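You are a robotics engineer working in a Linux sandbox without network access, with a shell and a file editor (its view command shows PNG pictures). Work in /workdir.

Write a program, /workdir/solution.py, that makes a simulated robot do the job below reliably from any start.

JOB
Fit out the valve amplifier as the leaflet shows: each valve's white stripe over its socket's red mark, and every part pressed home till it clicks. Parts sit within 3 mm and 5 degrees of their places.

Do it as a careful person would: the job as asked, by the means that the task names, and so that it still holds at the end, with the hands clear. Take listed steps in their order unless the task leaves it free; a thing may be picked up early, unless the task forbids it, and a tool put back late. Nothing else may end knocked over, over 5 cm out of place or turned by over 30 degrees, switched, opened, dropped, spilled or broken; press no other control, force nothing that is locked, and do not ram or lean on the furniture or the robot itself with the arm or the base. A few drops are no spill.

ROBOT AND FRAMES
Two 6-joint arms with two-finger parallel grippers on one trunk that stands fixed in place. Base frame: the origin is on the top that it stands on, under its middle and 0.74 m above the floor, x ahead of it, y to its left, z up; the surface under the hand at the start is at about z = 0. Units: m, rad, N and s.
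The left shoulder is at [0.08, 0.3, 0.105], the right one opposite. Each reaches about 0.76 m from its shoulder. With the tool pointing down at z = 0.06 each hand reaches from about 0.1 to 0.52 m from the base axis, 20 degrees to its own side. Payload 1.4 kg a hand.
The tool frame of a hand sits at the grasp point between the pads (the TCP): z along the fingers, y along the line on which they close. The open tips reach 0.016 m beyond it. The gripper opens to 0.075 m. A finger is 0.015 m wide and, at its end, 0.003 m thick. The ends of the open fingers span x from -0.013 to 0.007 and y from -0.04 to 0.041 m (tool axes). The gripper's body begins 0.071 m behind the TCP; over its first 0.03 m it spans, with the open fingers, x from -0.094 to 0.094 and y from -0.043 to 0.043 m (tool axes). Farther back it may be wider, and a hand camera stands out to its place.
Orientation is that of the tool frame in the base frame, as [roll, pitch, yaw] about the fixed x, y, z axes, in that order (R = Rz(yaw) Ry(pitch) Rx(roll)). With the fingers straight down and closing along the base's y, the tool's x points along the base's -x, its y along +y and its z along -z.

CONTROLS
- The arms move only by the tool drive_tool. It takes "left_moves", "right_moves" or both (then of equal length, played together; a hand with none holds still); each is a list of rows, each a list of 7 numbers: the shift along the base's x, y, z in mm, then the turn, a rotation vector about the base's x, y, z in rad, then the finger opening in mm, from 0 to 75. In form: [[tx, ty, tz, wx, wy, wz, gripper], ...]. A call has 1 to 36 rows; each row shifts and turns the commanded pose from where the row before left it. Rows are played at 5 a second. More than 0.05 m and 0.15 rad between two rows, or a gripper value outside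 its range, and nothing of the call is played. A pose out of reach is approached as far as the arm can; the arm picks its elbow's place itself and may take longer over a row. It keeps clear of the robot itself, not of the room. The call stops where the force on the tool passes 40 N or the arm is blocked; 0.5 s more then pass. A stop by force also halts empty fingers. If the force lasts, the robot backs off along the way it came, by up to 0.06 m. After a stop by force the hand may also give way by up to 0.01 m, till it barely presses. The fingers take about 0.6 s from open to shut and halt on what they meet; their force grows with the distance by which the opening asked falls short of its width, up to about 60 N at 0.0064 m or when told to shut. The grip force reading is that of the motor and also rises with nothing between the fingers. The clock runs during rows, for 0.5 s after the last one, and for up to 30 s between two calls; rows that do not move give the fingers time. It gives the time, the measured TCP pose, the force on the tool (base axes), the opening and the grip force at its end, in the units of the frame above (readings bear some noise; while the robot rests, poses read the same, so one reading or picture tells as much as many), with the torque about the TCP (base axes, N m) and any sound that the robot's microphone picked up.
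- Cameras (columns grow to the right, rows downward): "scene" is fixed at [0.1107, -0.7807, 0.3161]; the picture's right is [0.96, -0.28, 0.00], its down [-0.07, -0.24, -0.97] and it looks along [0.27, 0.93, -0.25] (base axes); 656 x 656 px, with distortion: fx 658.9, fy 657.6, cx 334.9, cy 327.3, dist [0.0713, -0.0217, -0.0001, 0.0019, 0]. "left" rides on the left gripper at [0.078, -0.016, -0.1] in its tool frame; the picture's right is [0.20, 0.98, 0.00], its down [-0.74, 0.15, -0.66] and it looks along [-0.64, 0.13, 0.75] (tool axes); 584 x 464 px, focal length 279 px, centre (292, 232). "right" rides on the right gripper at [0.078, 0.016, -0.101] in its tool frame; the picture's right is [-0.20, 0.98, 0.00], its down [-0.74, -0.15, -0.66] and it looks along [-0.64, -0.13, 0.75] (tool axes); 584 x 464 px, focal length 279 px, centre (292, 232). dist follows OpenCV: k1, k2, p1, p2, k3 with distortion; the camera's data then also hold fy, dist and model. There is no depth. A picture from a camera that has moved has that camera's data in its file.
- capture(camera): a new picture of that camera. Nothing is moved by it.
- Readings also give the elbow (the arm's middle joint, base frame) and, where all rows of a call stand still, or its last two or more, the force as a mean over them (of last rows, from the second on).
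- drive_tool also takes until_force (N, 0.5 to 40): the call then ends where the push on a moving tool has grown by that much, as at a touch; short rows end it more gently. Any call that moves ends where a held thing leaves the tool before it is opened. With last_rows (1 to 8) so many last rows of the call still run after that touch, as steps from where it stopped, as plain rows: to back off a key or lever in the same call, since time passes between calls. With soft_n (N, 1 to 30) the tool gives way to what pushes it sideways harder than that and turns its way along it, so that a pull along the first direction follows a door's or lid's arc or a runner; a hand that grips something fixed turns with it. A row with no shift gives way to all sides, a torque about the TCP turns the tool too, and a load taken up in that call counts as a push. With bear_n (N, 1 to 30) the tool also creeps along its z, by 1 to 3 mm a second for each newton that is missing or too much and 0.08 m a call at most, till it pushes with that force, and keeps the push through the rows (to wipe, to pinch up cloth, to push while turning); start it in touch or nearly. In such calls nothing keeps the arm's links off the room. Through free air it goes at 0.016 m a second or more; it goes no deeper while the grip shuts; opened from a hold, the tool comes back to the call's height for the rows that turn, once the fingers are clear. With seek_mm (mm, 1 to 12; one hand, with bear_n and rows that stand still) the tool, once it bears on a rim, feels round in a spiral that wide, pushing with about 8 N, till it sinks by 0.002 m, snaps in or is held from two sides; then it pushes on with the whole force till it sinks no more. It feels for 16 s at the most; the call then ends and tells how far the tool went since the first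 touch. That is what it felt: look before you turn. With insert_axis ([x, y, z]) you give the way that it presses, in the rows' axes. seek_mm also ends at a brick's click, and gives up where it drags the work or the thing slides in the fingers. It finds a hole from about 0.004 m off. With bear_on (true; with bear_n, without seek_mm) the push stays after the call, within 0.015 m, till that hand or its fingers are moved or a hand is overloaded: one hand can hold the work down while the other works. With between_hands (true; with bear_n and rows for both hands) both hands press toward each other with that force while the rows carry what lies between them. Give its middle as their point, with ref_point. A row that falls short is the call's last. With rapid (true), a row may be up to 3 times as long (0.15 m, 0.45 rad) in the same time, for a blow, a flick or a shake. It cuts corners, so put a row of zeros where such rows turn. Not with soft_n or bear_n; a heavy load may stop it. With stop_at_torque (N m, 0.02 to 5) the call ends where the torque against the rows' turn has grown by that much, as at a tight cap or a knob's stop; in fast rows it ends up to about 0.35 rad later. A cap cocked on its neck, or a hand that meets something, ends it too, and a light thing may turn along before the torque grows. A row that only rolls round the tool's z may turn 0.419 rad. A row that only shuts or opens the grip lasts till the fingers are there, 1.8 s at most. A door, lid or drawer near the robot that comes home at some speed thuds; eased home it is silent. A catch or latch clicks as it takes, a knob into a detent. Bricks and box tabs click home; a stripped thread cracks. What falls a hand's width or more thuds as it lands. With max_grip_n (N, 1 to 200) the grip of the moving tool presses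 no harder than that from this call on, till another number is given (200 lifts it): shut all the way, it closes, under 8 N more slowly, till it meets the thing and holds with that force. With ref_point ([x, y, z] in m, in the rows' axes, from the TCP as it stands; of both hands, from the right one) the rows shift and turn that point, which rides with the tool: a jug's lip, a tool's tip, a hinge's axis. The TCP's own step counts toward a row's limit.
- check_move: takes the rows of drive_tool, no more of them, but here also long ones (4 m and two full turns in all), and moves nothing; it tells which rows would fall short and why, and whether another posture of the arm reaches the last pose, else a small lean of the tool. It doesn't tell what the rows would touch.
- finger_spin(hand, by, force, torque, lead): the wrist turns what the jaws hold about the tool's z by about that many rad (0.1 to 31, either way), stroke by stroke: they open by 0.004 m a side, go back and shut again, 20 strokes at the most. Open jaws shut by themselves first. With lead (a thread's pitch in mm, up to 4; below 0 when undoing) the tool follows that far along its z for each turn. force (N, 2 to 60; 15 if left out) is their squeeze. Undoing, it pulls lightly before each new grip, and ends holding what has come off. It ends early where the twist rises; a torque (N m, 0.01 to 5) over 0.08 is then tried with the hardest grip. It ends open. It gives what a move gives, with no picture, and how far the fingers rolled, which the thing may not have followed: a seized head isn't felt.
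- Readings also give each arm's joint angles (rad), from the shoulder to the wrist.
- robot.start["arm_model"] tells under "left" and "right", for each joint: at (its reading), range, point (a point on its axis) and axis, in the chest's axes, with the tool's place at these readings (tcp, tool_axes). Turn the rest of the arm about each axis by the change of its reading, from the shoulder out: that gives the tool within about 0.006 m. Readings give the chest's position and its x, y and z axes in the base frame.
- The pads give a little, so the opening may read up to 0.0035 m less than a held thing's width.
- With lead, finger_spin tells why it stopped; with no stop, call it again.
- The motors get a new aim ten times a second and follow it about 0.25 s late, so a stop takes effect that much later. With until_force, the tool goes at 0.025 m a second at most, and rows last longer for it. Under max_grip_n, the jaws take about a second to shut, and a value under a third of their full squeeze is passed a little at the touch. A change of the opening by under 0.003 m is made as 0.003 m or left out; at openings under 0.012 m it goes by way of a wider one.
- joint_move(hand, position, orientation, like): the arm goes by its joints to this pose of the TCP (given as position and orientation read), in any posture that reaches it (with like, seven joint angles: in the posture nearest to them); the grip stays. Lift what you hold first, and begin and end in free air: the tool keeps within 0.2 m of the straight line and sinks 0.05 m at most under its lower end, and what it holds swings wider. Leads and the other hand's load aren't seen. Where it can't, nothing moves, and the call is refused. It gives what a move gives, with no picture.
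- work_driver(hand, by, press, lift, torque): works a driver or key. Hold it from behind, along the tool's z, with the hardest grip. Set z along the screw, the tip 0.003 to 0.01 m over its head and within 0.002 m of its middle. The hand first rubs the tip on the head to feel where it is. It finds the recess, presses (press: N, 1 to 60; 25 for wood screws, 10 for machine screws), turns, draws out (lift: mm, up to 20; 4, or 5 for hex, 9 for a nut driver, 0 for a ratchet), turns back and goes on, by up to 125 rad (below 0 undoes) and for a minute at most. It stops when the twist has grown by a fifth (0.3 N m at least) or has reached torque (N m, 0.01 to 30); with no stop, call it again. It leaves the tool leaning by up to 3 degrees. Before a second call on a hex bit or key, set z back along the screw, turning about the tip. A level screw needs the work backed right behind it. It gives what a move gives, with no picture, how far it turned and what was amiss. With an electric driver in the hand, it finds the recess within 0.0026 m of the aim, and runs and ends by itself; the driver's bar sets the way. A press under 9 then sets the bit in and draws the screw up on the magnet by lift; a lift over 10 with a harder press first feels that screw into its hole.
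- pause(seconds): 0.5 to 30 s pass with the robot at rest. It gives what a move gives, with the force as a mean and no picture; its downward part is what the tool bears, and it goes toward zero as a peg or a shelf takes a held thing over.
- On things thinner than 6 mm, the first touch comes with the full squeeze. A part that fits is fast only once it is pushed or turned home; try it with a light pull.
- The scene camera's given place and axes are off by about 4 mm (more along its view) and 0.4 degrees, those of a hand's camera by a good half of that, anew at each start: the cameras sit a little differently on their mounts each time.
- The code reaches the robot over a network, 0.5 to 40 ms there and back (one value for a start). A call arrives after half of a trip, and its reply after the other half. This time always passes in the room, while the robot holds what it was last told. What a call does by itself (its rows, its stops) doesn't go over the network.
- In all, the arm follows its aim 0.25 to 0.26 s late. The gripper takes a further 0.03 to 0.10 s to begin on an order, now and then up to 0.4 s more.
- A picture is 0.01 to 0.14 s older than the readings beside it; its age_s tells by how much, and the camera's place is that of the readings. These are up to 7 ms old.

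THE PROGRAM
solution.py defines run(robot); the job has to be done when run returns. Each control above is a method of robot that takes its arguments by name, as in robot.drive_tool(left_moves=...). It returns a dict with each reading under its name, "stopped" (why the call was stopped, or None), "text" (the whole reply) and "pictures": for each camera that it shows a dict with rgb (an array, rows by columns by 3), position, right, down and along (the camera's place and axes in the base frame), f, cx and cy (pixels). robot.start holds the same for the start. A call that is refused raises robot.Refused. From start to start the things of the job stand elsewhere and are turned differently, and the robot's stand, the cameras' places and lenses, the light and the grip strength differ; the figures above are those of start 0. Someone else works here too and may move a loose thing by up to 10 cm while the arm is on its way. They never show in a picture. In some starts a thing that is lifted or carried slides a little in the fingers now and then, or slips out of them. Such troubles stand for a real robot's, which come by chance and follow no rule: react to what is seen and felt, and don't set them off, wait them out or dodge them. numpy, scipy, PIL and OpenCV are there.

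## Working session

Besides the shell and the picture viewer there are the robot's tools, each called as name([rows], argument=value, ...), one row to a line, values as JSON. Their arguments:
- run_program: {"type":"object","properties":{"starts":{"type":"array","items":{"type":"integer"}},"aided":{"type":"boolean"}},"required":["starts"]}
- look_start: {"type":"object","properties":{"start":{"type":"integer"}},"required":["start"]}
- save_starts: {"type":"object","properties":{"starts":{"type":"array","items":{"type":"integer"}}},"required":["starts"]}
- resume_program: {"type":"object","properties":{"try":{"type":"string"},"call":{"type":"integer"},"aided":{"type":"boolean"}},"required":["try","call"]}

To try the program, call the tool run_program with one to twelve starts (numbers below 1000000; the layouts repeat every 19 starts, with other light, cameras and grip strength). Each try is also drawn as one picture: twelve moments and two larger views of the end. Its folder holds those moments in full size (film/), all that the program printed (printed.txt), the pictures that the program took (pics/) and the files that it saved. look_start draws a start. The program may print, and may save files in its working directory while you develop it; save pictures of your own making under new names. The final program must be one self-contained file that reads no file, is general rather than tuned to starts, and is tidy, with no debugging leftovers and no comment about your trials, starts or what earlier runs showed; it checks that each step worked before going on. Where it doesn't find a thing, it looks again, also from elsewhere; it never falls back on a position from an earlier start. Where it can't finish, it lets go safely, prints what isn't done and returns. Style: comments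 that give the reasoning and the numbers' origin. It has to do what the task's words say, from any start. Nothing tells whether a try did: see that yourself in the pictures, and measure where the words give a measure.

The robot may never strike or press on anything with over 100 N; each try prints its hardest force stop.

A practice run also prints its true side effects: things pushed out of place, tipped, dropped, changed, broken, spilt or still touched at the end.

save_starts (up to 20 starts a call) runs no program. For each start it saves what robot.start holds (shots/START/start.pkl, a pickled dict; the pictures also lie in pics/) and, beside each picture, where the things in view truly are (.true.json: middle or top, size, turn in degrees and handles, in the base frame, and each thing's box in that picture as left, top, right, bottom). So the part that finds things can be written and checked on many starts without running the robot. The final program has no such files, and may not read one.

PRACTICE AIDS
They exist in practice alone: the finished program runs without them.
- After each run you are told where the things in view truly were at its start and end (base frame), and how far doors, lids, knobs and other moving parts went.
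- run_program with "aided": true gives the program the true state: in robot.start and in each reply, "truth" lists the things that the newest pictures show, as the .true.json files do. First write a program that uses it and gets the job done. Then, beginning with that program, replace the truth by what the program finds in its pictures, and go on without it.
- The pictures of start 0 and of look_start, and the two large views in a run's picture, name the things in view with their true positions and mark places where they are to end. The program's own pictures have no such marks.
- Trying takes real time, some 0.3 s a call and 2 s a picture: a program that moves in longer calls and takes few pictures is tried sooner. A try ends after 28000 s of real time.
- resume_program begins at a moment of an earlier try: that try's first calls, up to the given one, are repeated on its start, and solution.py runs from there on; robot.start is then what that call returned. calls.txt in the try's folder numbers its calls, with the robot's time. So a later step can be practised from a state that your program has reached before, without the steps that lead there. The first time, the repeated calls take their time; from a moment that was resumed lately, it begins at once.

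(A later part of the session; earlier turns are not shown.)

```bash
cd /workdir && cat src/f_chain.py src/h_cell.py src/i_plan.py
```

```text
# ---------------------------------------------------------------- an arm's joints

class Chain:
    """Kinematics from the robot's arm model. All methods take stacks of joint angles or poses."""

    def __init__(self, start, side):
        model = start["arm_model"][side]
        chest = pose(start["chest position"], np.array(start["chest axes"]).T)
        self.real = [i for i, axis in enumerate(model["axis"]) if any(axis)]
        self.rest, self.range = (np.array(model[key])[self.real] for key in ("at", "range"))
        self.points = apply(chest, np.array(model["point"])[self.real])
        self.axes = unit(np.array(model["axis"])[self.real] @ chest[:3, :3].T)
        self.rest_tool = chest @ pose(model["tcp"], Rotation.from_matrix(np.array(model["tool_axes"]).T).as_matrix())
        self.cross = np.cross(np.eye(3), self.axes[:, None])

    def links(self, joints):
        """How each link has moved since the rest posture."""
        angle = (joints - self.rest)[..., None, None]
        out = np.zeros(joints.shape + (4, 4))
        out[..., :3, :3] = np.eye(3) + np.sin(angle) * self.cross + (1 - np.cos(angle)) * (self.cross @ self.cross)
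        out[..., :3, 3] = self.points - (out[..., :3, :3] @ self.points[..., None])[..., 0]
        out[..., 3, 3] = 1
        for i in range(1, 6):
            out[..., i, :, :] = out[..., i - 1, :, :] @ out[..., i, :, :]
        return out

    def tool(self, joints):
        return self.links(joints)[..., 5, :, :] @ self.rest_tool

    def pivots(self, links):
        return (links[..., :3, :3] @ self.points[..., None])[..., 0] + links[..., :3, 3]

    def slopes(self, links):
        """For each joint, how the TCP shifts and turns with it."""
        axes = (links[..., :3, :3] @ self.axes[..., None])[..., 0]
        tcp = (links[..., 5:, :, :] @ self.rest_tool)[..., :3, 3]
        return np.concatenate([np.cross(axes, tcp - self.pivots(links)), axes], -1)

    def slack(self, joints):
        """The least angle that is left to a joint's end. The robot can't steer the tool where the
        arm is straight or the wrist comes over the first joint, so the ways left to these
        count as angles too, at a lever of 0.2 m."""
        links = self.links(joints)
        foot, shoulder, elbow, wrist, _, palm = np.moveaxis(self.pivots(links), -2, 0)
        reserve = length(elbow - shoulder) + length(wrist - elbow) - length(wrist - shoulder)
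        ahead = ((palm - foot)[..., :2] * unit((shoulder - foot)[..., :2])).sum(-1) - 0.06
        ends = np.minimum(joints - self.range[:, 0], self.range[:, 1] - joints).min(-1)
        return np.minimum(ends, np.minimum(reserve, ahead) / 0.2)

    def solve(self, goals, seeds=None):
        """Joint angles for the tool poses, and whether each was met. The elbow stays up."""
        goals = np.reshape(goals, (-1, 4, 4))
        joints = np.tile(self.rest, (len(goals), 1))
        if seeds is None:
            out = goals[:, :2, 3] - self.points[0, :2]
            rest = self.rest_tool[:2, 3] - self.points[0, :2]
            joints[:, 0] += self.axes[0, 2] * wrap(np.arctan2(out[:, 1], out[:, 0]) - math.atan2(rest[1], rest[0]))
        else:
            joints[:] = seeds
        busy = np.arange(len(goals))
        for _ in range(25):
            links = self.links(joints[busy])
            tool = links[:, 5] @ self.rest_tool
            # A turn counts as the way that it makes at a lever of 0.2 m.
            miss = np.c_[goals[busy, :3, 3] - tool[:, :3, 3],
                         0.2 * turn_vector(goals[busy, :3, :3] @ tool[:, :3, :3].transpose(0, 2, 1))]
            slopes = self.slopes(links) * [1, 1, 1, 0.2, 0.2, 0.2]
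            step = np.linalg.solve(slopes @ slopes.transpose(0, 2, 1) + 1e-5 * np.eye(6), slopes @ miss[..., None])[..., 0]
            step /= np.maximum(1, np.abs(step).max(1) / 0.5)[:, None]
            joints[busy] = np.clip(joints[busy] + step, self.range[:, 0] - 0.2, self.range[:, 1] + 0.2)
            busy = busy[length(miss) > 0.02 * MM]
            if not len(busy):
                break
        met = np.ones(len(goals), bool)
        met[busy] = False
        return joints, met


def tool_turn(heading, tilt):
    """The tool's axes when it leans by tilt from straight down toward heading, jaws level.

    With a tilt above zero the hand's camera is on the low side.
    """
    angles = np.stack(np.broadcast_arrays(-np.asarray(tilt), heading), -1)
    return Rotation.from_euler("yz", angles).as_matrix() @ np.diag([-1.0, 1.0, -1.0])


def poses(positions, turns):
    positions = np.asarray(positions)
    out = np.zeros(np.broadcast_shapes(positions.shape[:-1], turns.shape[:-2]) + (4, 4))
    out[..., :3, :3], out[..., :3, 3], out[..., 3, 3] = turns, positions, 1
    return out


# ---------------------------------------------------------------- the work cell

def fit_noise(place):
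    """The error that all edges of one fit have in common, from what the outlines leave out.

    An outline that is a little too wide or too narrow shifts the thing along the line of sight.
    """
    sight = np.r_[inverse(place)[:3, 3], 0, 0, 0]
    return spread_of(np.array([0.2, 0.2, 0.3]), 0.15) + 0.006 ** 2 * np.outer(sight, sight)


class Shot(Picture):
    """A picture from a hand. Its camera's pose gets better as the arm's errors become known."""

    def __init__(self, cell, arm):
        super().__init__(cell.capture(arm))
        self.arm, self.angles, self.backlash = arm, arm.read, arm.backlash.value
        self.neighbour = cell.other(arm).shape()
        mask_own_hand(self, arm.lens.value, arm.opening())
        if arm.load and isinstance(arm.load.kind, Drum):
            # A knob stands out in front of the fingers, whose mask would cover most of it.
            kind = arm.load.kind
            rims = [[(kind.widest + 2) * math.cos(a), (kind.widest + 2) * math.sin(a), z]
                    for a in np.arange(0, 360, 15) * DEG for z in (-2, kind.height + 2)]
            pixels = self.pixels(apply(inverse(arm.lens.value) @ arm.load.own.value, MM * np.array(rims)))
            cv2.fillConvexPoly(self.open, cv2.convexHull(np.rint(pixels).astype(np.int32)), 1)

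    def fresh(self):
        return length(self.arm.read - self.angles) < 0.002

    def camera(self):
        arm = self.arm
        if self.fresh():
            return arm.place() @ arm.lens.value
        return arm.foot.value @ arm.chain.tool(self.angles + self.backlash + arm.offsets.value) @ arm.lens.value


class Cell:
    def __init__(self, robot):
        self.robot, self.state, self.clicks = robot, robot.start, 0
        self.belief, self.things, self.amplifier = Belief(), [], None
        self.arms = [Arm(self, "left"), Arm(self, "right")]

    def hear(self, reply):
        self.clicks += any(word in str(reply.get("heard")) for word in ("snap", "click"))
        return reply

    def take(self, state):
        self.state = self.hear(state)
        for arm in self.arms:
            arm.take_readings()
        return state

    def capture(self, arm):
        return self.hear(self.robot.capture(camera=arm.side))["pictures"][arm.side]

    def other(self, arm):
        return self.arms[1 - self.arms.index(arm)]

    def add(self, kind, place, spread):
        self.things.append(Thing(self.belief, kind, place, spread))
        return self.things[-1]

    def loose(self):
        """The parts that stand on the table or a tray."""
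        return [thing for thing in self.things if not thing.bearer and thing.kind not in (AMPLIFIER, STAND)]

    def fitted(self):
        return [thing for thing in self.things if thing.bearer is self.amplifier]

    def find_fingers(self, arm):
        """Measures the camera's place on the hand from the open fingers in its picture."""
        def table(eye):
            out = Outline(eye)
            OpenFingers().draw(out)
            return out.table()

        def seen():
            return inverse(arm.lens.value)
        fit = search_outline(Picture(self.capture(arm)), table, seen(), self.belief.spread_in(seen, [arm.lens]))
        if fit.share > 0.6:
            self.belief.learn(seen, [arm.lens], fit, spread_of(0.4, 0.5))
        return fit.share > 0.6

    def outline(self, kind, place, neighbour, thing=None):
        """Gives the table of the edges of a kind, or a thing, at a place, as far as the other
        things and the neighbouring arm leave them in view."""
        back = inverse(place)
        screens = kind.cores + [neighbour.moved(back)]
        for other in self.things:
            if other is not thing:
                relative = other.own.value if thing and other.bearer is thing else back @ other.place()
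                screens += [screen.moved(relative) for screen in other.kind.screens]

        def table(eye):
            out = Outline(eye)
            kind.draw(out)
            return out.table(screens)
        return table

    def measure(self, picture, thing, jump=None, least=0.0, start=None):
        """Fits a thing near where it is expected, and learns from it if enough of it shows.

        jump is the covariance of a sudden move, such as a slide in the fingers. It is allowed for
        only where the picture speaks for one. start is a pose in the camera's frame to fit from,
        if there is a better one than that expected.
        """
        arm = picture.arm
        unknowns = list(dict.fromkeys(arm.unknowns() + [arm.lens] + thing.unknowns()))

        def seen():
            return inverse(picture.camera()) @ thing.place()
        outline = self.outline(thing.kind, thing.place(), picture.neighbour, thing)
        noise = fit_noise(seen())
        if not picture.fresh():
            noise = noise + spread_of(1.0, 0.3, inverse(seen())[:3, 3])
        spread = self.belief.spread_in(seen, unknowns) + noise
        reach = 2 * spread + spread_of(1.0, 0.5)
        fit = search_outline(picture, outline, *((seen(), reach) if start is None else (start, spread_of(3, 1))))
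        if jump is not None:
            far = search_outline(picture, outline, seen(), reach + jump)
            if far.share > max(fit.share + 0.1, 0.5):
                fit = far
            if fit.good and plausibility(fit, seen(), spread + jump) > plausibility(fit, seen(), spread) + 6:
                self.belief.loosen(thing.own, jump)
        fit.good &= fit.share >= least
        if fit.good:
            self.belief.learn(seen, unknowns, fit, noise)
        return fit


# ---------------------------------------------------------------- free ways

def solid_balls(solid):
    """Balls that stand for a carried cylinder: along its axis, and small ones round its two rims."""
    radius, small = solid.half[0], 3 * MM
    ring = (radius - small) * np.array([[math.cos(a), math.sin(a)] for a in np.arange(8) * 45 * DEG])
    rows = [[x, y, z, small] for x, y in ring for z in (small, solid.height - small)]
    rows += [[0, 0, z, radius] for z in np.arange(radius, solid.height - radius, radius / 2)]
    rows = np.array(rows)
    return np.c_[apply(solid.place, rows[:, :3]), rows[:, 3]]


class Room:
    """What an arm has to keep clear of, as things stand now."""

    # Clutter that is not part of the job goes unseen. Away from the places where it works, the
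    # hand therefore keeps above the height of the job's own things, and higher still at the back
    # of the table, where the leaflet stands. Only the fingers go lower than the rim of a tray.
    CLUTTER, BACK, RIM = 0.15, 0.5, 0.014
    # The robot's post and, below, its arms' feet and shoulders are as wide as check_move takes them to be.
    POST = [cylinder(0, 0, 64, 0, 100), Solid(pose([-0.012, 0, 0.08], turn_by([0, -20 * DEG, 0])), 0.044, 0.6)]

    def __init__(self, cell, arm, opening=None, besides=(), work=(), carrying=True, postures=None):
        self.arm, self.opening = arm, arm.opening() if opening is None else opening
        other = cell.other(arm)
        self.body = self.POST + [Solid(pose(each.base), [0.041, 0.108], 0.062) for each in cell.arms]
        self.solids = [solid for thing in cell.things if thing is not arm.load and thing not in besides
                       for solid in thing.solids()]
        self.work = np.reshape(work, (-1, 3))
        centres, radii = other.balls(np.array([other.joints()] if postures is None else postures), other.opening())
        big = radii > 10 * MM
        self.neighbour = centres[:, big].reshape(-1, 3), np.tile(radii[big], len(centres))
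        self.load = np.zeros((0, 4))
        if arm.load and carrying:
            self.load = np.vstack([solid_balls(solid.moved(arm.load.own.value)) for solid in arm.load.kind.solids])

    def balls(self, joints):
        """Those of the load and then of the arm, whose last twelve fill the forearm and upper arm."""
        centres, radii = self.arm.balls(joints, self.opening)
        tool = self.arm.tool(joints)
        load = self.load[:, :3] @ np.swapaxes(tool[:, :3, :3], 1, 2) + tool[:, None, :3, 3]
        return np.concatenate([load, centres], 1), np.r_[self.load[:, 3], radii]

    @staticmethod
    def distances(solids, centres):
        out = np.ones(centres.shape[:-1])
        for solid in solids:
            near = length(centres - solid.middle()) < solid.size() + 0.09
            out[near] = np.minimum(out[near], solid.distance(centres[near]))
        return out

    def own_gap(self, joints):
        """The clearance to the robot's own body, which it judges by its motors' readings."""
        arm, read = self.arm, joints - self.arm.offsets.value
        centres, radii = self.balls(read)
        centres = apply(inverse(arm.foot.value), centres)
        hand, shoulder = centres[:, :-12], arm.chain.pivots(arm.chain.links(read))[:, 1:2]
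        gaps = np.min([self.distances(self.body, hand), length(hand - shoulder) - 0.052,
                       length(hand[:, :, None] - centres[:, None, -6:]).min(2) - 0.037], 0) - radii[:-12]
        links = self.distances(self.POST, centres[:, -12:]) - radii[-12:]
        # Where the robot has once refused to go on, the arm keeps 0.15 rad away.
        refused = 0.1 * (length(read[:, None] - arm.refused) - 0.15)
        return np.concatenate([gaps, links, refused], 1).min(1)

    def gap(self, joints):
        """The least clearance in each posture."""
        if len(joints) > 60:
            return np.concatenate([self.gap(some) for some in np.array_split(joints, 1 + len(joints) // 50)])
        centres, radii = self.balls(joints)
        outer, big = centres[:, :-6], radii > 10 * MM
        # The fingertips have to come close to the table for a knob, so for them it counts as lower.
        gaps = centres[..., 2] + np.where(big, -self.RIM, 14 * MM)
        away = length(outer[..., None, :2] - self.work[:, :2]).min(-1, initial=1.0)
        gaps[:, :-6] -= np.clip(away - 0.15, 0, self.CLUTTER + 1.4 * np.maximum(outer[..., 0] - self.BACK, 0))
        gaps = np.minimum(gaps, self.distances(self.solids, centres)) - radii
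        apart = length(centres[:, big, None] - self.neighbour[0]) - radii[big, None] - self.neighbour[1]
        # The robot itself refuses to bring its arms nearer to each other than about 30 mm.
        return np.min([gaps.min(1), self.own_gap(joints), apart.min((1, 2)) - 0.03], 0)

    def route(self, start, goal, margin):
        """Postures that lead from start to goal, or None.

        Two trees of free ways grow at random from the two ends till they meet; then that way is
        pulled taut. The margin is kept everywhere but near an end that is tighter than that.
        """
        chain, offsets = self.arm.chain, self.arm.offsets.value
        ends, random = np.array([start, goal]), np.random.default_rng(len(self.arm.refused))
        tight, slack = self.gap(ends) - 1 * MM, min(0.08, *chain.slack(ends - offsets) - 0.02)

        def free(path):
            needed = np.minimum((tight + 0.03 * length(path[:, None] - ends)).min(1), margin)
            return (self.gap(path) >= needed) & (chain.slack(path - offsets) > slack)

        def line(a, b):
            return np.linspace(a, b, 2 + int(np.abs(b - a).max() / 0.04))[1:]
        trees = [start[None]], [goal[None]]
        for turn in range(1500):
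            mine, other = trees[turn % 2], trees[1 - turn % 2]
            way = mine[random.integers(len(mine))]
            if turn:
                onward = line(way[-1], way[-1] + random.uniform(0.05, 0.4) * random.normal(size=6))
                onward = onward[:np.argmin(np.r_[chain.tool(onward)[:, 2, 3] < 0.36, False])]
                if len(onward) < 2 or not free(onward[:2]).all():
                    continue
                way = np.vstack([way, onward[:np.argmin(np.r_[free(onward), False])]])
                mine.append(way)
            nearest = min(other, key=lambda way_there: length(way_there[-1] - way[-1]))
            bridge = line(way[-1], nearest[-1])
            if free(bridge[::5]).all() and free(bridge).all():
                path = np.vstack([way, bridge[:-1], nearest[::-1]])[::-1 if turn % 2 else 1]
                break
        else:
            return None
        for _ in range(80 * bool(turn)):
            # Some of the joints go straight between two points of the way, if they can.
            i, k = np.sort(random.choice(len(path), 2, replace=False))
            taut = np.where(random.random(6) < 0.6, np.linspace(path[i], path[k], k + 1 - i), path[i:k + 1])
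            if free(taut[::5]).all() and free(taut).all():
                path[i:k + 1] = taut
        return path[1:]


def travel(cell, arm, goal, margin=15 * MM):
    """Takes the tool to a pose. Out of a tight spot, and into one, it goes slowly and plumb."""
    room = Room(cell, arm, max(arm.order, arm.opening()), work=[arm.place()[:3, 3], goal[:3, 3]])
    lifts = np.arange(0, 0.17, 0.02)
    ladders = []
    for end, seed in ((arm.place(), arm.joints()), (goal, None)):
        joints, slack = arm.solve(np.array([raised(end, lift) for lift in lifts]), seed)
        count = np.argmax(np.r_[slack[0] > 0 or seed is not None, slack[1:] > 0.04, False] == 0)
        if not count:
            raise NoWay(f"the {arm.side} arm does not reach")
        gaps = room.gap(joints[:count])
        ladders.append((joints[:count], int(np.argmax(np.minimum(gaps, margin + 8 * MM) - 0.01 * lifts[:count]))))
    (start, up), (end, down) = ladders
    route = room.route(start[up], end[down], margin)
    if route is None:
        raise NoWay(f"the {arm.side} arm has no free way")
    if up:
        arm.go(raised(arm.place(), lifts[up]))
    arm.follow(route, room.gap)
    if down:
        arm.go(goal)


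def park(cell, arm):
    if length(arm.place()[:3, 3] - arm.parking[:3, 3]) > 30 * MM:
        travel(cell, arm, arm.parking)
```

```bash
cd /workdir && cat src/j_grasp.py src/j_views.py src/k_search.py; cat exp/dev.py exp/build.py
```

```text
# ---------------------------------------------------------------- how to hold a part

class Step:
    """One part of the leaflet: its seat on the amplifier and how it gets there (millimetres).

    grip is the TCP's height on the part; mouth is how far above its seat the part meets its
    guide, and clear how far above its seat it is free of everything.
    """

    def __init__(self, name, kind, seat, grip, mouth, clear, tilt):
        self.name, self.kind, self.seat = name, kind, upright(*np.array(seat) * MM)
        self.grip, self.mouth, self.clear, self.tilt = grip * MM, mouth * MM, clear * MM, tilt * DEG
        self.keyed = isinstance(kind, Valve)
        # Under 12 N a valve sinks 7 mm into its holes and the others 12 mm or more; on a rim, 2 mm.
        self.sunk = (4.5 if self.keyed else 8) * MM
        # How far it may slide down in the fingers and still be held by its straight flanks.
        self.leeway = min(12.0, kind.height / 5) * MM
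        self.opening = min(WIDE_OPEN, (2 * kind.widest + 22) * MM)
        self.release = (2 * kind.widest + 9) * MM
        # How far the hand has to rise for its fingertips to be well above the part.
        self.exit = (kind.height + 24 - grip) * MM
        self.done = False

    def over_seat(self, cell, thing):
        return length((cell.amplifier.place() @ self.seat - thing.place())[:2, 3]) < 20 * MM


def leaflet():
    amp = AMPLIFIER
    y, top, deck = amp.SOCKET_Y, amp.SOCKET_TOP, amp.DECK
    return [Step("first large valve", LARGE_VALVE, (-68, y, top), 55, 14, 14, 30),
            Step("second large valve", LARGE_VALVE, (68, y, top), 55, 14, 14, 30),
            Step("small valve", SMALL_VALVE, (0, y, top), 47, 14, 14, 30),
            Step("shield can", CAN, (0, y, deck), 70, 16, 80, 30),
            Step("first guard", GUARD, (-68, y, deck), 99, 16, 109, 35),
            Step("second guard", GUARD, (68, y, deck), 99, 16, 109, 35),
            Step("balance knob", BRASS_KNOB, (-amp.SHAFT_X, amp.SHAFT_Y, deck + 3), 20, 12, 12, 15),
            Step("volume knob", SILVER_KNOB, (amp.SHAFT_X, amp.SHAFT_Y, deck + 3), 20, 12, 12, 15)]


# The grasps that are weighed: every tilt with every heading, the latter counted from a yaw.
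TILTS, HEADINGS = np.meshgrid(np.arange(-20, 81, 5) * DEG, np.arange(0, 360, 10) * DEG, indexing="ij")
# The hardest push that is planned for: push fits need up to 30 N, and the robot stops at 40 N.
FIRM = 33.0


def grasp_costs(cell, arm, foot, grip, rise, opening, besides, push=0.0):
    """How awkward it is to hold a thing that stands at foot, and to rise from there, by grasp.

    Infinite where a joint would come to its end or the hand would touch something.
    """
    turns = tool_turn(HEADINGS.ravel() + yaw_of(foot), TILTS.ravel())
    costs = np.zeros(len(turns))
    room = Room(cell, arm, opening, besides, foot[:3, 3], carrying=False, postures=cell.other(arm).parked)
    for lift in (0, rise, rise / 2):
        left = np.flatnonzero(np.isfinite(costs))
        joints, slack = arm.solve(poses(foot[:3, 3] + (grip + lift) * UP, turns[left]))
        if push and not lift:
            # The robot holds the aims of a push to its limits, though the arm never gets there.
            aims = joints + arm.lead(joints, push)
            slack = np.minimum(slack, 0.05 + np.minimum(arm.chain.slack(aims - arm.offsets.value), 10 * room.own_gap(aims)))
        gap = np.zeros(len(left))
        gap[slack > 0.06] = room.gap(joints[slack > 0.06])
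        cost = np.clip(1 - slack / 0.3, 0, 1) ** 2 + 3 * np.clip(1 - gap / (18 * MM), 0, 1) ** 2
        costs[left] = np.where(gap > 2 * MM, np.maximum(costs[left], cost), np.inf)
    return costs.reshape(TILTS.shape)


def hover_height(cell, foot, step):
    """How far a hand has to rise from holding a part at foot to be above all loose parts."""
    top = max(thing.place()[2, 3] + thing.kind.height * MM for thing in cell.loose())
    return top + 32 * MM - foot[2, 3] - step.grip


def pick_costs(cell, arm, thing, step, foot):
    return grasp_costs(cell, arm, foot, step.grip, hover_height(cell, foot, step), step.opening, [thing])


def seat_costs(cell, arm, thing, step):
    seat = cell.amplifier.place() @ step.seat
    costs = grasp_costs(cell, arm, seat, step.grip, max(step.clear + 25 * MM, step.exit), step.release, [thing], FIRM)
    # The camera is on the side that the hand comes from, and should have a valve's stripe in view.
    return costs + ((TILTS - step.tilt) / (45 * DEG)) ** 2 + 0.3 * step.keyed * (np.sin(HEADINGS) < 0.5)


class Grasp:
    """The best way for an arm to take a part from one place to another, given their costs.

    The headings count from the yaw of the part and of the other place. A valve keeps its heading.
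    """

    def __init__(self, arm, picks, puts, keyed):
        costs = picks + (puts if keyed else puts.min(1, keepdims=True))
        row, column = np.unravel_index(np.argmin(costs), costs.shape)
        self.arm, self.cost, self.tilt, self.heading = arm, costs[row, column], TILTS[row, 0], HEADINGS[0, column]
        self.put_heading = self.heading if keyed else HEADINGS[0, np.argmin(puts[row])]


def twists(arm, picks, seats, step):
    """The ways to turn a valve on its stand before it is taken: cost in all, angle, grasp."""
    for stroke in range(-17, 19):
        sweep = np.max([np.roll(picks, -k * np.sign(stroke), 1) for k in range(abs(stroke) + 1)], 0)
        grasp = Grasp(arm, sweep, ((TILTS - step.tilt) / (45 * DEG)) ** 2, True)
        yield grasp.cost / 2 + (np.roll(picks, -stroke, 1) + seats).min(), stroke * HEADINGS[0, 1], grasp


# ---------------------------------------------------------------- where to look from

def bearing(arm, point):
    return math.atan2(point[1] - arm.base[1], point[0] - arm.base[0])


def view_poses(arm, target, distances):
    """Tool poses from which the target shows in the part of the picture that the hand leaves free."""
    heading, tilt, distance, aside = (grid.ravel() for grid in np.meshgrid(
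        bearing(arm, target) + np.arange(-90, 91, 15) * DEG, np.arange(-10, 45, 13) * DEG, distances, [-0.55, 0, 0.55]))
    sight = unit(np.c_[aside, np.full(len(aside), -0.35), np.ones(len(aside))])
    turns = tool_turn(heading, tilt)
    return poses(target - (turns @ apply(arm.lens.value, distance[:, None] * sight)[..., None])[..., 0], turns)


def in_view(arm, tool, outline, place):
    """The rows of a thing's outline that the arm's camera would show with the tool at that pose."""
    seen = inverse(tool @ arm.lens.value) @ place
    table = outline(inverse(seen)[:3, 3])
    return table[arm.blank.shows(arm.blank.pixels(apply(seen, table[:, :3])))]


def side_views(cell, arm, thing, place, postures):
    """Poses from which an arm can watch the other, in these postures, bring a thing to place.

    The best come first: near views of much of the thing's foot and of the amplifier, across the
    line of sight of the camera on the working hand.
    """
    worker, amplifier, target = cell.other(arm), cell.amplifier, place[:3, 3]
    tools = view_poses(arm, target, [0.27, 0.32, 0.38])
    joints, slack = arm.solve(tools)
    free = np.flatnonzero(slack > 0.1)
    free = free[Room(cell, arm, 0.0, work=[target], postures=postures).gap(joints[free]) > 16 * MM]
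    hand = Balls(*worker.balls(postures[-1], worker.opening()))
    outlines = cell.outline(thing.kind, place, hand, thing), cell.outline(AMPLIFIER, amplifier.place(), hand, amplifier)
    first_eye = apply(inverse(place), (worker.tool(postures[-1]) @ worker.lens.value)[:3, 3])

    def worth(tool):
        eye = apply(inverse(place), (tool @ arm.lens.value)[:3, 3])
        rows = in_view(arm, tool, outlines[0], place)
        foot = rows[:, 9] @ np.exp(-rows[:, 2] / (40 * MM)) + 0.1
        ground = in_view(arm, tool, outlines[1], amplifier.place())[:, 9].sum() + 0.1
        across = 1.3 - (unit(eye[:2]) @ unit(first_eye[:2])) ** 2
        stripe = isinstance(thing.kind, Valve) and unit(eye[:2])[1] < -0.5
        return across * (1 + stripe) / (1 / foot + 3 / ground) / length(eye)
    return sorted(tools[np.random.default_rng(0).permutation(free)[:70]], key=worth, reverse=True)


# ---------------------------------------------------------------- looking for things

def area_of(low, high, pitch):
    x, y = np.meshgrid(*(np.arange(a, b + pitch / 2, pitch) for a, b in zip(low, high)), indexing="ij")
    return np.stack([x, y, np.zeros_like(x)], -1)


# The part of the table that the hands reach, and the part that both of them reach.
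TABLE, MIDDLE = ((-0.14, -0.5), (0.62, 0.52)), ((0.14, -0.22), (0.5, 0.32))


def lookouts(arm):
    """Tool poses all round an arm's foot, high enough to pass over what stands on the table."""
    around, out, turn, tilt = (grid.ravel() for grid in np.meshgrid(
        arm.sign * np.arange(-120, 41, 16) * DEG, [0.14, 0.2, 0.26, 0.32], np.arange(-90, 91, 30) * DEG,
        np.array([-22, -8, 6, 20]) * DEG))
    return poses(arm.base + np.c_[out * np.cos(around), out * np.sin(around), np.full(len(out), 0.195)],
                 tool_turn(around + turn, tilt))


def scan(cell, picture, maps, kind, grid, yaw=0.0, thing=None, block=16):
    """Scores a kind's outline at each point of a grid: the share on edges, and the share in view."""
    out = np.zeros((2, *grid.shape[:2]))
    back = inverse(picture.camera())
    for i in range(0, grid.shape[0], block):
        for k in range(0, grid.shape[1], block):
            points = grid[i:i + block, k:k + block]
            some = apply(back, points[::5, ::5] + 0.02 * UP)
            if not (picture.shows(picture.pixels(some)) & (length(some) < 0.6)).any():
                continue
            # Within a block the outline hardly changes, so that of its middle is shifted about.
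            place = upright(*points.mean((0, 1)), yaw)
            eye = inverse(back @ place)[:3, 3]
            table, whole = cell.outline(kind, place, picture.neighbour, thing)(eye), Outline(eye)
            kind.draw(whole)
            thin = 1 + len(table) // 130
            shifts = (points - place[:3, 3]).reshape(-1, 3) @ back[:3, :3].T
            scores = np.reshape(maps.score(table[::thin], back @ place, shifts), (2, *points.shape[:2]))
            out[:, i:i + block, k:k + block] = scores * thin / whole.table()[:, 9].sum()
    return out


def amplifier_in(cell, picture):
    """The amplifier's pose on the table and in the camera's frame, if the picture shows it well.

    The two may disagree, since the camera may still be degrees off.
    """
    grid, yaws, maps = area_of(*MIDDLE, 8 * MM), np.arange(0, 360, 6) * DEG, EdgeMaps(picture, 4)
    found, in_sight = np.swapaxes([scan(cell, picture, maps, AMPLIFIER, grid, yaw, cell.amplifier) for yaw in yaws], 0, 1)
    scores, fits = found / (in_sight + 0.3), []
    for _ in range(4):
        turn, i, k = np.unravel_index(np.argmax(scores), scores.shape)
        place = upright(*grid[i, k], yaws[turn])
        outline = cell.outline(AMPLIFIER, place, picture.neighbour, cell.amplifier)
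        fits.append((search_outline(picture, outline, inverse(picture.camera()) @ place, spread_of(10, 3)), place))
        scores[(np.abs(wrap(yaws - yaws[turn])) < 0.4)[:, None, None] & (length(grid - grid[i, k]) < 0.04)] = 0
    # The amplifier's outline turned by half a turn has a share of up to 0.56.
    fit, place = max(fits, key=lambda pair: pair[0].found * pair[0].share)
    return (place, fit.place) if fit.share > 0.63 and fit.found > 150 else None


def stripe_in(cell, picture, valve):
    """How far a valve's white stripe stands out in a picture (about 1 if clearly), and its yaw."""
    kind, camera = valve.kind, picture.camera()
    outline = cell.outline(kind, valve.place(), picture.neighbour, valve)
    fit = search_outline(picture, outline, inverse(camera) @ valve.place(), spread_of(3, np.array([0.7, 0.7, 0.1])))
    angles = np.arange(0, 360, 2) * DEG
    out = np.c_[np.sin(angles), -np.cos(angles), np.zeros(len(angles))]
    points = MM * (kind.radius * out[:, None] + np.linspace(3, kind.base - 3, 7)[:, None] * UP)
    pixels = picture.pixels(apply(fit.place, points))
    others = [screen.moved(thing.place()) for thing in cell.things if thing is not valve for screen in thing.kind.screens]
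    clear = ~hidden(others, camera[:3, 3], apply(valve.place(), points[:, 3])) & picture.shows(pixels).all(1)
    clear &= out @ unit(inverse(fit.place)[:3, 3]) > 0.25
    # White is bright in all three colours, and the stripe is 14 degrees wide and runs all the way up.
    white = np.quantile(picture.sample(pixels).min(-1), 0.25, axis=1)
    beside = np.maximum(np.roll(white, 9), np.roll(white, -9))
    contrast = (white - beside) / (beside + 30) * clear * np.roll(clear, 9) * np.roll(clear, -9) * fit.good
    best = np.argmax(contrast)
    weights = np.maximum(contrast - contrast[best] / 2, 0) * (out @ out[best] > 0.9) + 1e-9
    return contrast[best], yaw_of(valve.place()) + np.angle(weights @ np.exp(1j * angles))


class Search:
    """The pictures taken since the parts last moved, and what they show."""

    def __init__(self, cell):
        self.cell, self.pictures, self.scans = cell, [], {}
        self.grid = area_of(*TABLE, 3 * MM)

    @staticmethod
    def clarity(arm, camera, points, screens=()):
        """How well each point shows from a camera pose: 1 up to 0.3 m, 0 out of sight."""
        seen = apply(inverse(camera), points)
        shows = arm.blank.shows(arm.blank.pixels(seen), 15) & ~hidden(screens, camera[:3, 3], points)
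        return shows * np.minimum(0.3 / length(seen), 1) ** 3

    def look_at(self, points, weights=1.0, arms=None):
        """Takes a picture from a new side, of as many as can be of the points least seen so far."""
        cell, points = self.cell, points.reshape(-1, 3)
        screens = [screen.moved(thing.place()) for thing in cell.things for screen in thing.kind.screens]
        need = weights * np.ones(len(points))
        for picture in self.pictures:
            need *= 0.25 ** self.clarity(picture.arm, picture.camera(), points, screens)
        eyes = np.reshape([picture.camera()[:3, 3] for picture in self.pictures], (-1, 3))

        def worth(view, screens=()):
            arm, tool = view
            camera = tool @ arm.lens.value
            return need @ self.clarity(arm, camera, points, screens) * length(eyes - camera[:3, 3]).min(initial=0.1)
        views = []
        for arm in arms or cell.arms:
            tools = lookouts(arm)
            joints, slack = arm.solve(tools)
            free = np.flatnonzero(slack > 0.12)
            free = free[Room(cell, arm, 0.0, postures=cell.other(arm).parked).gap(joints[free]) > 18 * MM]
            views += [(arm, tool) for tool in tools[free]]
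        arm, tool = max(sorted(views, key=worth)[-60:], key=lambda view: worth(view, screens))
        park(cell, cell.other(arm))
        arm.order = 0.0
        travel(cell, arm, tool)
        self.pictures.append(Shot(cell, arm))
        return self.pictures[-1]

    def sight(self, picture):
        """Learns from the amplifier, if it shows where it is expected or elsewhere."""
        cell = self.cell
        if cell.amplifier and cell.measure(picture, cell.amplifier, least=0.6).good:
            return True
        found = amplifier_in(cell, picture)
        if found is None:
            return False
        spread = spread_of(np.array([20, 20, 0.3]), np.array([0.1, 0.1, 6]))
        if not cell.amplifier:
            cell.amplifier = cell.add(AMPLIFIER, found[0], spread)
        elif picture.arm.calibrations:
            cell.belief.reset(cell.amplifier.own, found[0], spread)
        return cell.measure(picture, cell.amplifier, least=0.6, start=found[1]).good

    def amplifier(self):
        """Finds the amplifier, and sees to it that each arm has been calibrated by two views of it."""
        cell, arms = self.cell, self.cell.arms
        deck = area_of((-0.11, -0.08), (0.11, 0.08), 0.04) + AMPLIFIER.DECK * MM * UP
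        for _ in range(14):
            points = apply(cell.amplifier.place(), deck) if cell.amplifier else area_of(*MIDDLE, 0.04) + 0.05 * UP
            picture = self.look_at(points, arms=arms)
            if self.sight(picture):
                picture.arm.calibrations += 1
                arms = [arm for arm in (picture.arm, cell.other(picture.arm)) if arm.calibrations < 2][:1]
                if not arms:
                    return
        raise Trouble("the amplifier is not to be seen")

    def evidence(self, kind):
        """For each point of the table, what all pictures together say for a kind standing there."""
        grid, total = self.grid + kind.stands * MM * UP, 0.0
        for picture in self.pictures:
            if (kind, picture) not in self.scans:
                found, in_sight = scan(self.cell, picture, EdgeMaps(picture, 2), kind, grid)
                # The pictures may disagree by some millimetres.
                excess = cv2.dilate(found - kind.chance * in_sight, np.ones((5, 5)))
                self.scans[kind, picture] = excess * np.minimum(0.35 / length(grid - picture.camera()[:3, 3]), 1) ** 2
            total = total + self.scans[kind, picture]
        taken = Room.POST[:1] + [solid for thing in self.cell.things for solid in thing.solids()]
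        for solid in taken:
            total[solid.distance(grid + 0.01 * UP) < (kind.widest - 4) * MM] = 0
        total = cv2.blur(total, (3, 3))
        if kind in (BRASS_KNOB, SILVER_KNOB):
            # An empty stand looks much like a knob, but at least as much like itself.
            total[cv2.dilate(self.evidence(STAND), np.ones((11, 11))) > 0.7 * total] = 0
        return total

    def part(self, kind):
        """Looks till one more part of a kind stands out, closer where there may be one."""
        cell, table = self.cell, area_of(*TABLE, 0.04).reshape(-1, 3)
        out = np.min([length(table - arm.base) for arm in cell.arms], 0)
        table = table[(0.08 < out) & (out < 0.52)]
        # The parts came in sets, so one is likelier near the others.
        likely = 1 + 4 * sum(np.exp(-(length(table - thing.place()[:3, 3]) / 0.14) ** 2) for thing in cell.loose())
        for looks in range(20):
            evidence = self.evidence(kind)
            best = np.unravel_index(np.argmax(evidence), evidence.shape)
            spot = self.grid[best] + kind.stands * MM * UP
            rival = evidence[length(self.grid - self.grid[best]) > 0.04].max()
            # Other things gather up to 0.15, a grey part on a grey table sometimes no more. After
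            # some further looks it is enough that nothing else comes near.
            if evidence[best] > 0.3 or looks >= 4 and evidence[best] > max(0.1, 2.5 * rival):
                break
            picture = self.look_at(np.vstack([table, spot + kind.height * MM / 2 * UP]),
                                   np.r_[likely * np.ones(len(table)), 2000 * max(evidence[best] - 0.07, 0)])
            cell.measure(picture, cell.amplifier, least=0.6)
        else:
            raise Trouble(f"no {kind.name} is to be seen")
        keyed = isinstance(kind, Valve)
        thing = cell.add(kind, pose(spot), spread_of(np.array([5, 5, 0.4 if keyed else 2]), 0.2))
        views = sorted(self.pictures, key=lambda picture: -self.scans[kind, picture][best])[:3]
        for picture in views:
            cell.measure(picture, thing)
        if keyed:
            cell.add(STAND, raised(thing.place(), -STAND.height * MM), spread_of(3, 0.2))
        return thing

    def on_seat(self, step, thing):
        """Whether a part that has left the hand over its seat stands there, though not home."""
        cell, found, expected = self.cell, 0.0, 1.0
        place = cell.amplifier.place() @ raised(step.seat, step.mouth / 2)
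        spread = spread_of(np.array([1.5, 1.5, step.mouth / 2 / MM]), np.array([1.5, 1.5, 4]))
        cell.belief.reset(thing.own, place, spread)
        for _ in range(3):
            picture = self.look_at(apply(place, thing.kind.height * MM * UP))
            cell.measure(picture, cell.amplifier, least=0.6)
            fit = cell.measure(picture, thing, least=0.5)
            found, expected = found + fit.found, expected + fit.expected
        if found < 0.5 * expected:
            cell.things.remove(thing)
        return thing in cell.things

    def stripe(self, valve):
        """Finds a valve's yaw. A gleam may pass for the stripe in one picture, but not in two."""
        cell, sightings = self.cell, {}
        around = np.arange(0, 360, 30) * DEG
        points = apply(valve.place(), MM * np.c_[20 * np.cos(around), 20 * np.sin(around), np.full(12, 6)])
        for _ in range(8):
            for picture in self.pictures:
                if picture not in sightings:
                    sightings[picture] = stripe_in(cell, picture, valve)
            contrast, yaws = np.array(list(sightings.values())).T
            agree = np.abs(wrap(yaws[:, None] - yaws)) < 10 * DEG
            votes = agree @ np.clip(contrast - 0.2, 0, 0.5)
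            if votes.max() > 0.7:
                chosen = agree[np.argmax(votes)] & (contrast > 0.2)
                yaw = np.angle(contrast[chosen] @ np.exp(1j * yaws[chosen]))
                valve.own.value = upright(*valve.place()[:3, 3], yaw)
                cell.belief.reset(valve.own, valve.own.value, spread_of(np.array([2, 2, 0.4]), np.array([0.2, 0.2, 4])))
                for picture in np.array(list(sightings))[chosen]:
                    cell.measure(picture, valve)
                return
            guess = yaws[np.argmax(votes)] - math.pi / 2 - yaw_of(valve.place())
            self.look_at(points, 1 + 100 * votes.max() * (np.cos(around - guess) > 0.8))
        raise Trouble(f"the stripe of a {valve.kind.name} is not to be seen")


def survey(cell, steps):
    """Finds the amplifier and the parts for these steps, whatever was believed before."""
    for arm in cell.arms:
        park(cell, arm)
    strays = [thing for thing in cell.loose() if steps[0].over_seat(cell, thing)]
    cell.things = [thing for thing in cell.things if thing is cell.amplifier or thing.bearer] + strays
    search = Search(cell)
    search.amplifier()
    strays = [thing for thing in strays if search.on_seat(steps[0], thing)]
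    # The parts that are easiest to tell come first, so that they can't be taken for the others.
    for kind in (GUARD, LARGE_VALVE, SMALL_VALVE, CAN, BRASS_KNOB, SILVER_KNOB):
        for step in steps[len(strays):]:
            if step.kind is kind:
                search.part(kind)
    for thing in cell.loose():
        if isinstance(thing.kind, Valve) and thing not in strays:
            search.stripe(thing)
import pickle, time as _time, traceback
np.set_printoptions(precision=1,suppress=True,linewidth=200)
_LOG=open('log.txt','w')
def say(*a): print(*a,file=_LOG,flush=True)
def overlay(picture,items,S=2,gamma=0.7):
    im=cv2.resize(((picture.rgb[...,::-1]/255)**gamma*255).astype(np.uint8),None,fx=S,fy=S,interpolation=cv2.INTER_CUBIC)
    for table,place in items:
        s=EdgeSearch(picture,table,place,3)
        if not len(s.points): continue
        gap,tr=s.pull(s.shift(place),0.8)
        for p,t in zip(s.pixels,tr):
            cv2.circle(im,tuple(np.rint(((p+0.5)*S-0.5)*8).astype(int)),8,(0,255,0) if t>0.6 else (0,0,255),-1,cv2.LINE_AA,3)
    return np.ascontiguousarray(im[::-1,::-1])
U6=np.array([1e3]*3+[57.3]*3)
class Spy:
    def __init__(s,robot): s.r=robot; s.Refused=robot.Refused; s.start=robot.start; s.n=0; s.truth=robot.start.get('truth'); s.pics=[]; s.calls=[]; s.last=robot.start
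    def __getattr__(s,name):
        def call(**k):
            r=getattr(s.r,name)(**k); s.n+=1
            if r.get('truth'): s.truth=r['truth']
            s.calls.append((name,k,r))
            if name=='capture': s.pics.append((s.n,k['camera'],r,s.last))
            else:
                s.last=r
                h='left' if 'left_moves' in k or k.get('hand')=='left' else 'right'
                extra={a:b for a,b in r.items() if not a.startswith(('left_','right_','chest')) and 'joints allow' not in a and a not in('text','time','truth','pictures','stops so far') and b}
                say('  #%d'%s.n,h[0],len(k.get(h+'_moves',[])),np.array(r[h+'_position'])*1e3,'F',np.array(r.get(h+'_mean force',r[h+'_wrist_force'])),'w%.1f'%(r[h+'_gripper_width']*1e3),extra or '')
            return r
        return call
    def save(s): pickle.dump(s.pics,open('log.pkl','wb')); pickle.dump([(n,k,r) for n,k,r in s.calls if n!='capture'],open('moves.pkl','wb'))
NAMES={'amplifier':'valve amplifier','large valve':'large valve','small valve':'small valve','guard':'valve guard','shield can':'shield can','brass knob':'balance knob','silver knob':'volume knob'}
def true_place(t,kind):
    z=t['foot_top_z'][0]+(0.014 if isinstance(kind,Valve) else 0)
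    return upright(*t['centre'][:2],z,t['yaw']*DEG)
def truth_of(cell,thing):
    c=[t for t in cell.robot.truth or [] if t['name']==NAMES.get(thing.kind.name)]
    if not c: return None
    return min(c,key=lambda t: length(np.array(t['centre'][:2])-thing.place()[:2,3]))
def fmt(P): return '%s y%.1f l%.1f'%(P[:3,3]*1e3,yaw_of(P)/DEG,lean_of(P)/DEG)
def from_truth(cell):
    out={}
    for kind in (AMPLIFIER,LARGE_VALVE,SMALL_VALVE,GUARD,CAN,BRASS_KNOB,SILVER_KNOB):
        out[kind]=[cell.add(kind,true_place(t,kind),spread_of(np.array([0.4,0.4,0.4]),np.array([0.2,0.2,1 if kind is not GUARD else 3]))) for t in sorted(cell.robot.truth,key=lambda t:t['centre'][0]) if t['name']==NAMES[kind.name]]
    return out
#HOOKS
def hook(owner,name,after=None,before=None):
    old=owner[name] if isinstance(owner,dict) else getattr(owner,name)
    def new(*a,**k):
        if before: before(*a,**k)
        r=old(*a,**k)
        if after: after(r,*a,**k)
        return r
    if isinstance(owner,dict): owner[name]=new
    else: setattr(owner,name,new)
G=globals(); DEV={}
def _pre(cell,p,t,*a,**k): DEV['was']=inverse(p.camera())@t.place(); DEV['cell']=cell
def _m(f,cell,p,t,*a,**k):
    tr=truth_of(cell,t) if t.kind.name in NAMES else None
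    rel=''; step=DEV.get('step')
    if isinstance(t.bearer,Arm) and step is not None:
        rel='rel '+fmt(inverse(cell.amplifier.place()@step.seat)@t.place())
        ta=truth_of(cell,cell.amplifier)
        if ta: DEV['amp']=true_place(ta,AMPLIFIER)
        if tr and 'amp' in DEV: rel+=' T '+str((inverse(DEV['amp']@step.seat)@true_place(tr,t.kind))[:3,3]*1e3)+' y%.0f l%s'%(wrap(tr['yaw']*DEG-yaw_of(DEV['amp']))/DEG,tr['tilt'])
    elif tr: rel=fmt(t.place())+' | T %s %s %s'%(np.rint(np.array(tr['centre'][:2]+tr['foot_top_z'][:1])*1e3),tr['yaw'],tr['tilt'])
    else: rel=fmt(t.place())
    if f.found>0: say('  see #%d'%p.n,p.arm.side[0],t.kind.name[:9],'%.2f %.0f'%(f.share,f.found),'' if f.good else 'BAD','sur',step_between(DEV['was'],f.place)*U6,rel)
    p.items=getattr(p,'items',[])+[(cell.outline(t.kind,t.place(),p.neighbour,t)(inverse(f.place)[:3,3]),f.place)]
    if DEV.get('shown') is not None and DEV['shown'] is not p: flush()
    DEV['shown']=p
def flush():
    p=DEV.get('shown')
    if p is not None: cv2.imwrite('ov_%03d.jpg'%p.n,overlay(p,p.items))
hook(Cell,'measure',_m,_pre)
hook(Shot,'__init__',lambda r,s,cell,arm:setattr(s,'n',cell.robot.n))
hook(Cell,'find_fingers',lambda r,c,a:say('fingers',a.side,r))
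hook(G,'fit_part',before=lambda cell,step:(DEV.update(step=step),say('=====',step.name,'t=%.0f'%cell.state['time'])))
hook(G,'take',before=lambda cell,thing,step,g,**k:say('== take',g.arm.side,'cost %.1f tilt %.0f heading %.0f put %.0f'%(g.cost,g.tilt/DEG,g.heading/DEG,g.put_heading/DEG)))
hook(G,'twist',before=lambda cell,v,step,angle,g:say('== twist',angle/DEG))
hook(G,'bare_spots',lambda r,cell:say('== relay spots',len(r),r[:4,:2].ravel()*1e3))
hook(Seating,'call_helper',lambda r,s:len(s.eyes)<2 and say('== no helper'))
hook(G,'amplifier_in',lambda r,c,p:say('== amp',None if r is None else fmt(r[0])))
hook(G,'stripe_in',lambda r,c,p,v:r[0]>0.1 and say('  stripe #%d'%p.n,v.kind.name[:5],'%.0f %.2f %.0f'%(v.place()[0,3]*1e3,r[0],wrap(r[1])/DEG)))
def _ev(r,s,kind):
    if kind is STAND: return
    i=np.unravel_index(np.argmax(r),r.shape); say('  evid',kind.name[:6],len(s.pictures),'%.2f'%r[i],s.grid[i][:2]*1e3,'rival %.2f'%r[length(s.grid-s.grid[i])>0.04].max())
hook(Search,'evidence',_ev)
hook(Seating,'note_rim',before=lambda s:say('   rim',fmt(s.offset()),'depth %.1f'%(s.depth()*1e3)))
hook(Seating,'enter',lambda r,s:say('   in',fmt(s.offset()),'depth %.1f'%(s.depth()*1e3)))
hook(Seating,'regrip',before=lambda s:say('== regrip'))
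hook(Trouble,'__init__',before=lambda s,*a:say('== TROUBLE',a,[f.name for f in traceback.extract_stack()[4:-2] if f.name!='new']))
def _quit(r,s,*a):
    if isinstance(s,NoWay): return
    DEV['troubles']=DEV.get('troubles',0)+1
    if 'to be seen' in a[0] or DEV['troubles']>3: raise KeyError(a[0])
hook(Trouble,'__init__',_quit)
_run=run
def run(robot):
    robot=Spy(robot); t=_time.process_time()
    try: _run(robot)
    except KeyError as e: print('QUIT',e)
    finally:
        robot.save(); flush(); import resource; say('== cpu %.0f %d'%(_time.process_time()-t,resource.getrusage(0).ru_maxrss//1000))
import glob,sys
src=''.join(open(f).read() for f in sorted(glob.glob('/workdir/src/[a-z]_*.py')))
for f in sys.argv[1:]: src+='\n\n'+open(f).read()
open('/workdir/solution.py','w').write(src)
compile(src,'solution.py','exec')
```

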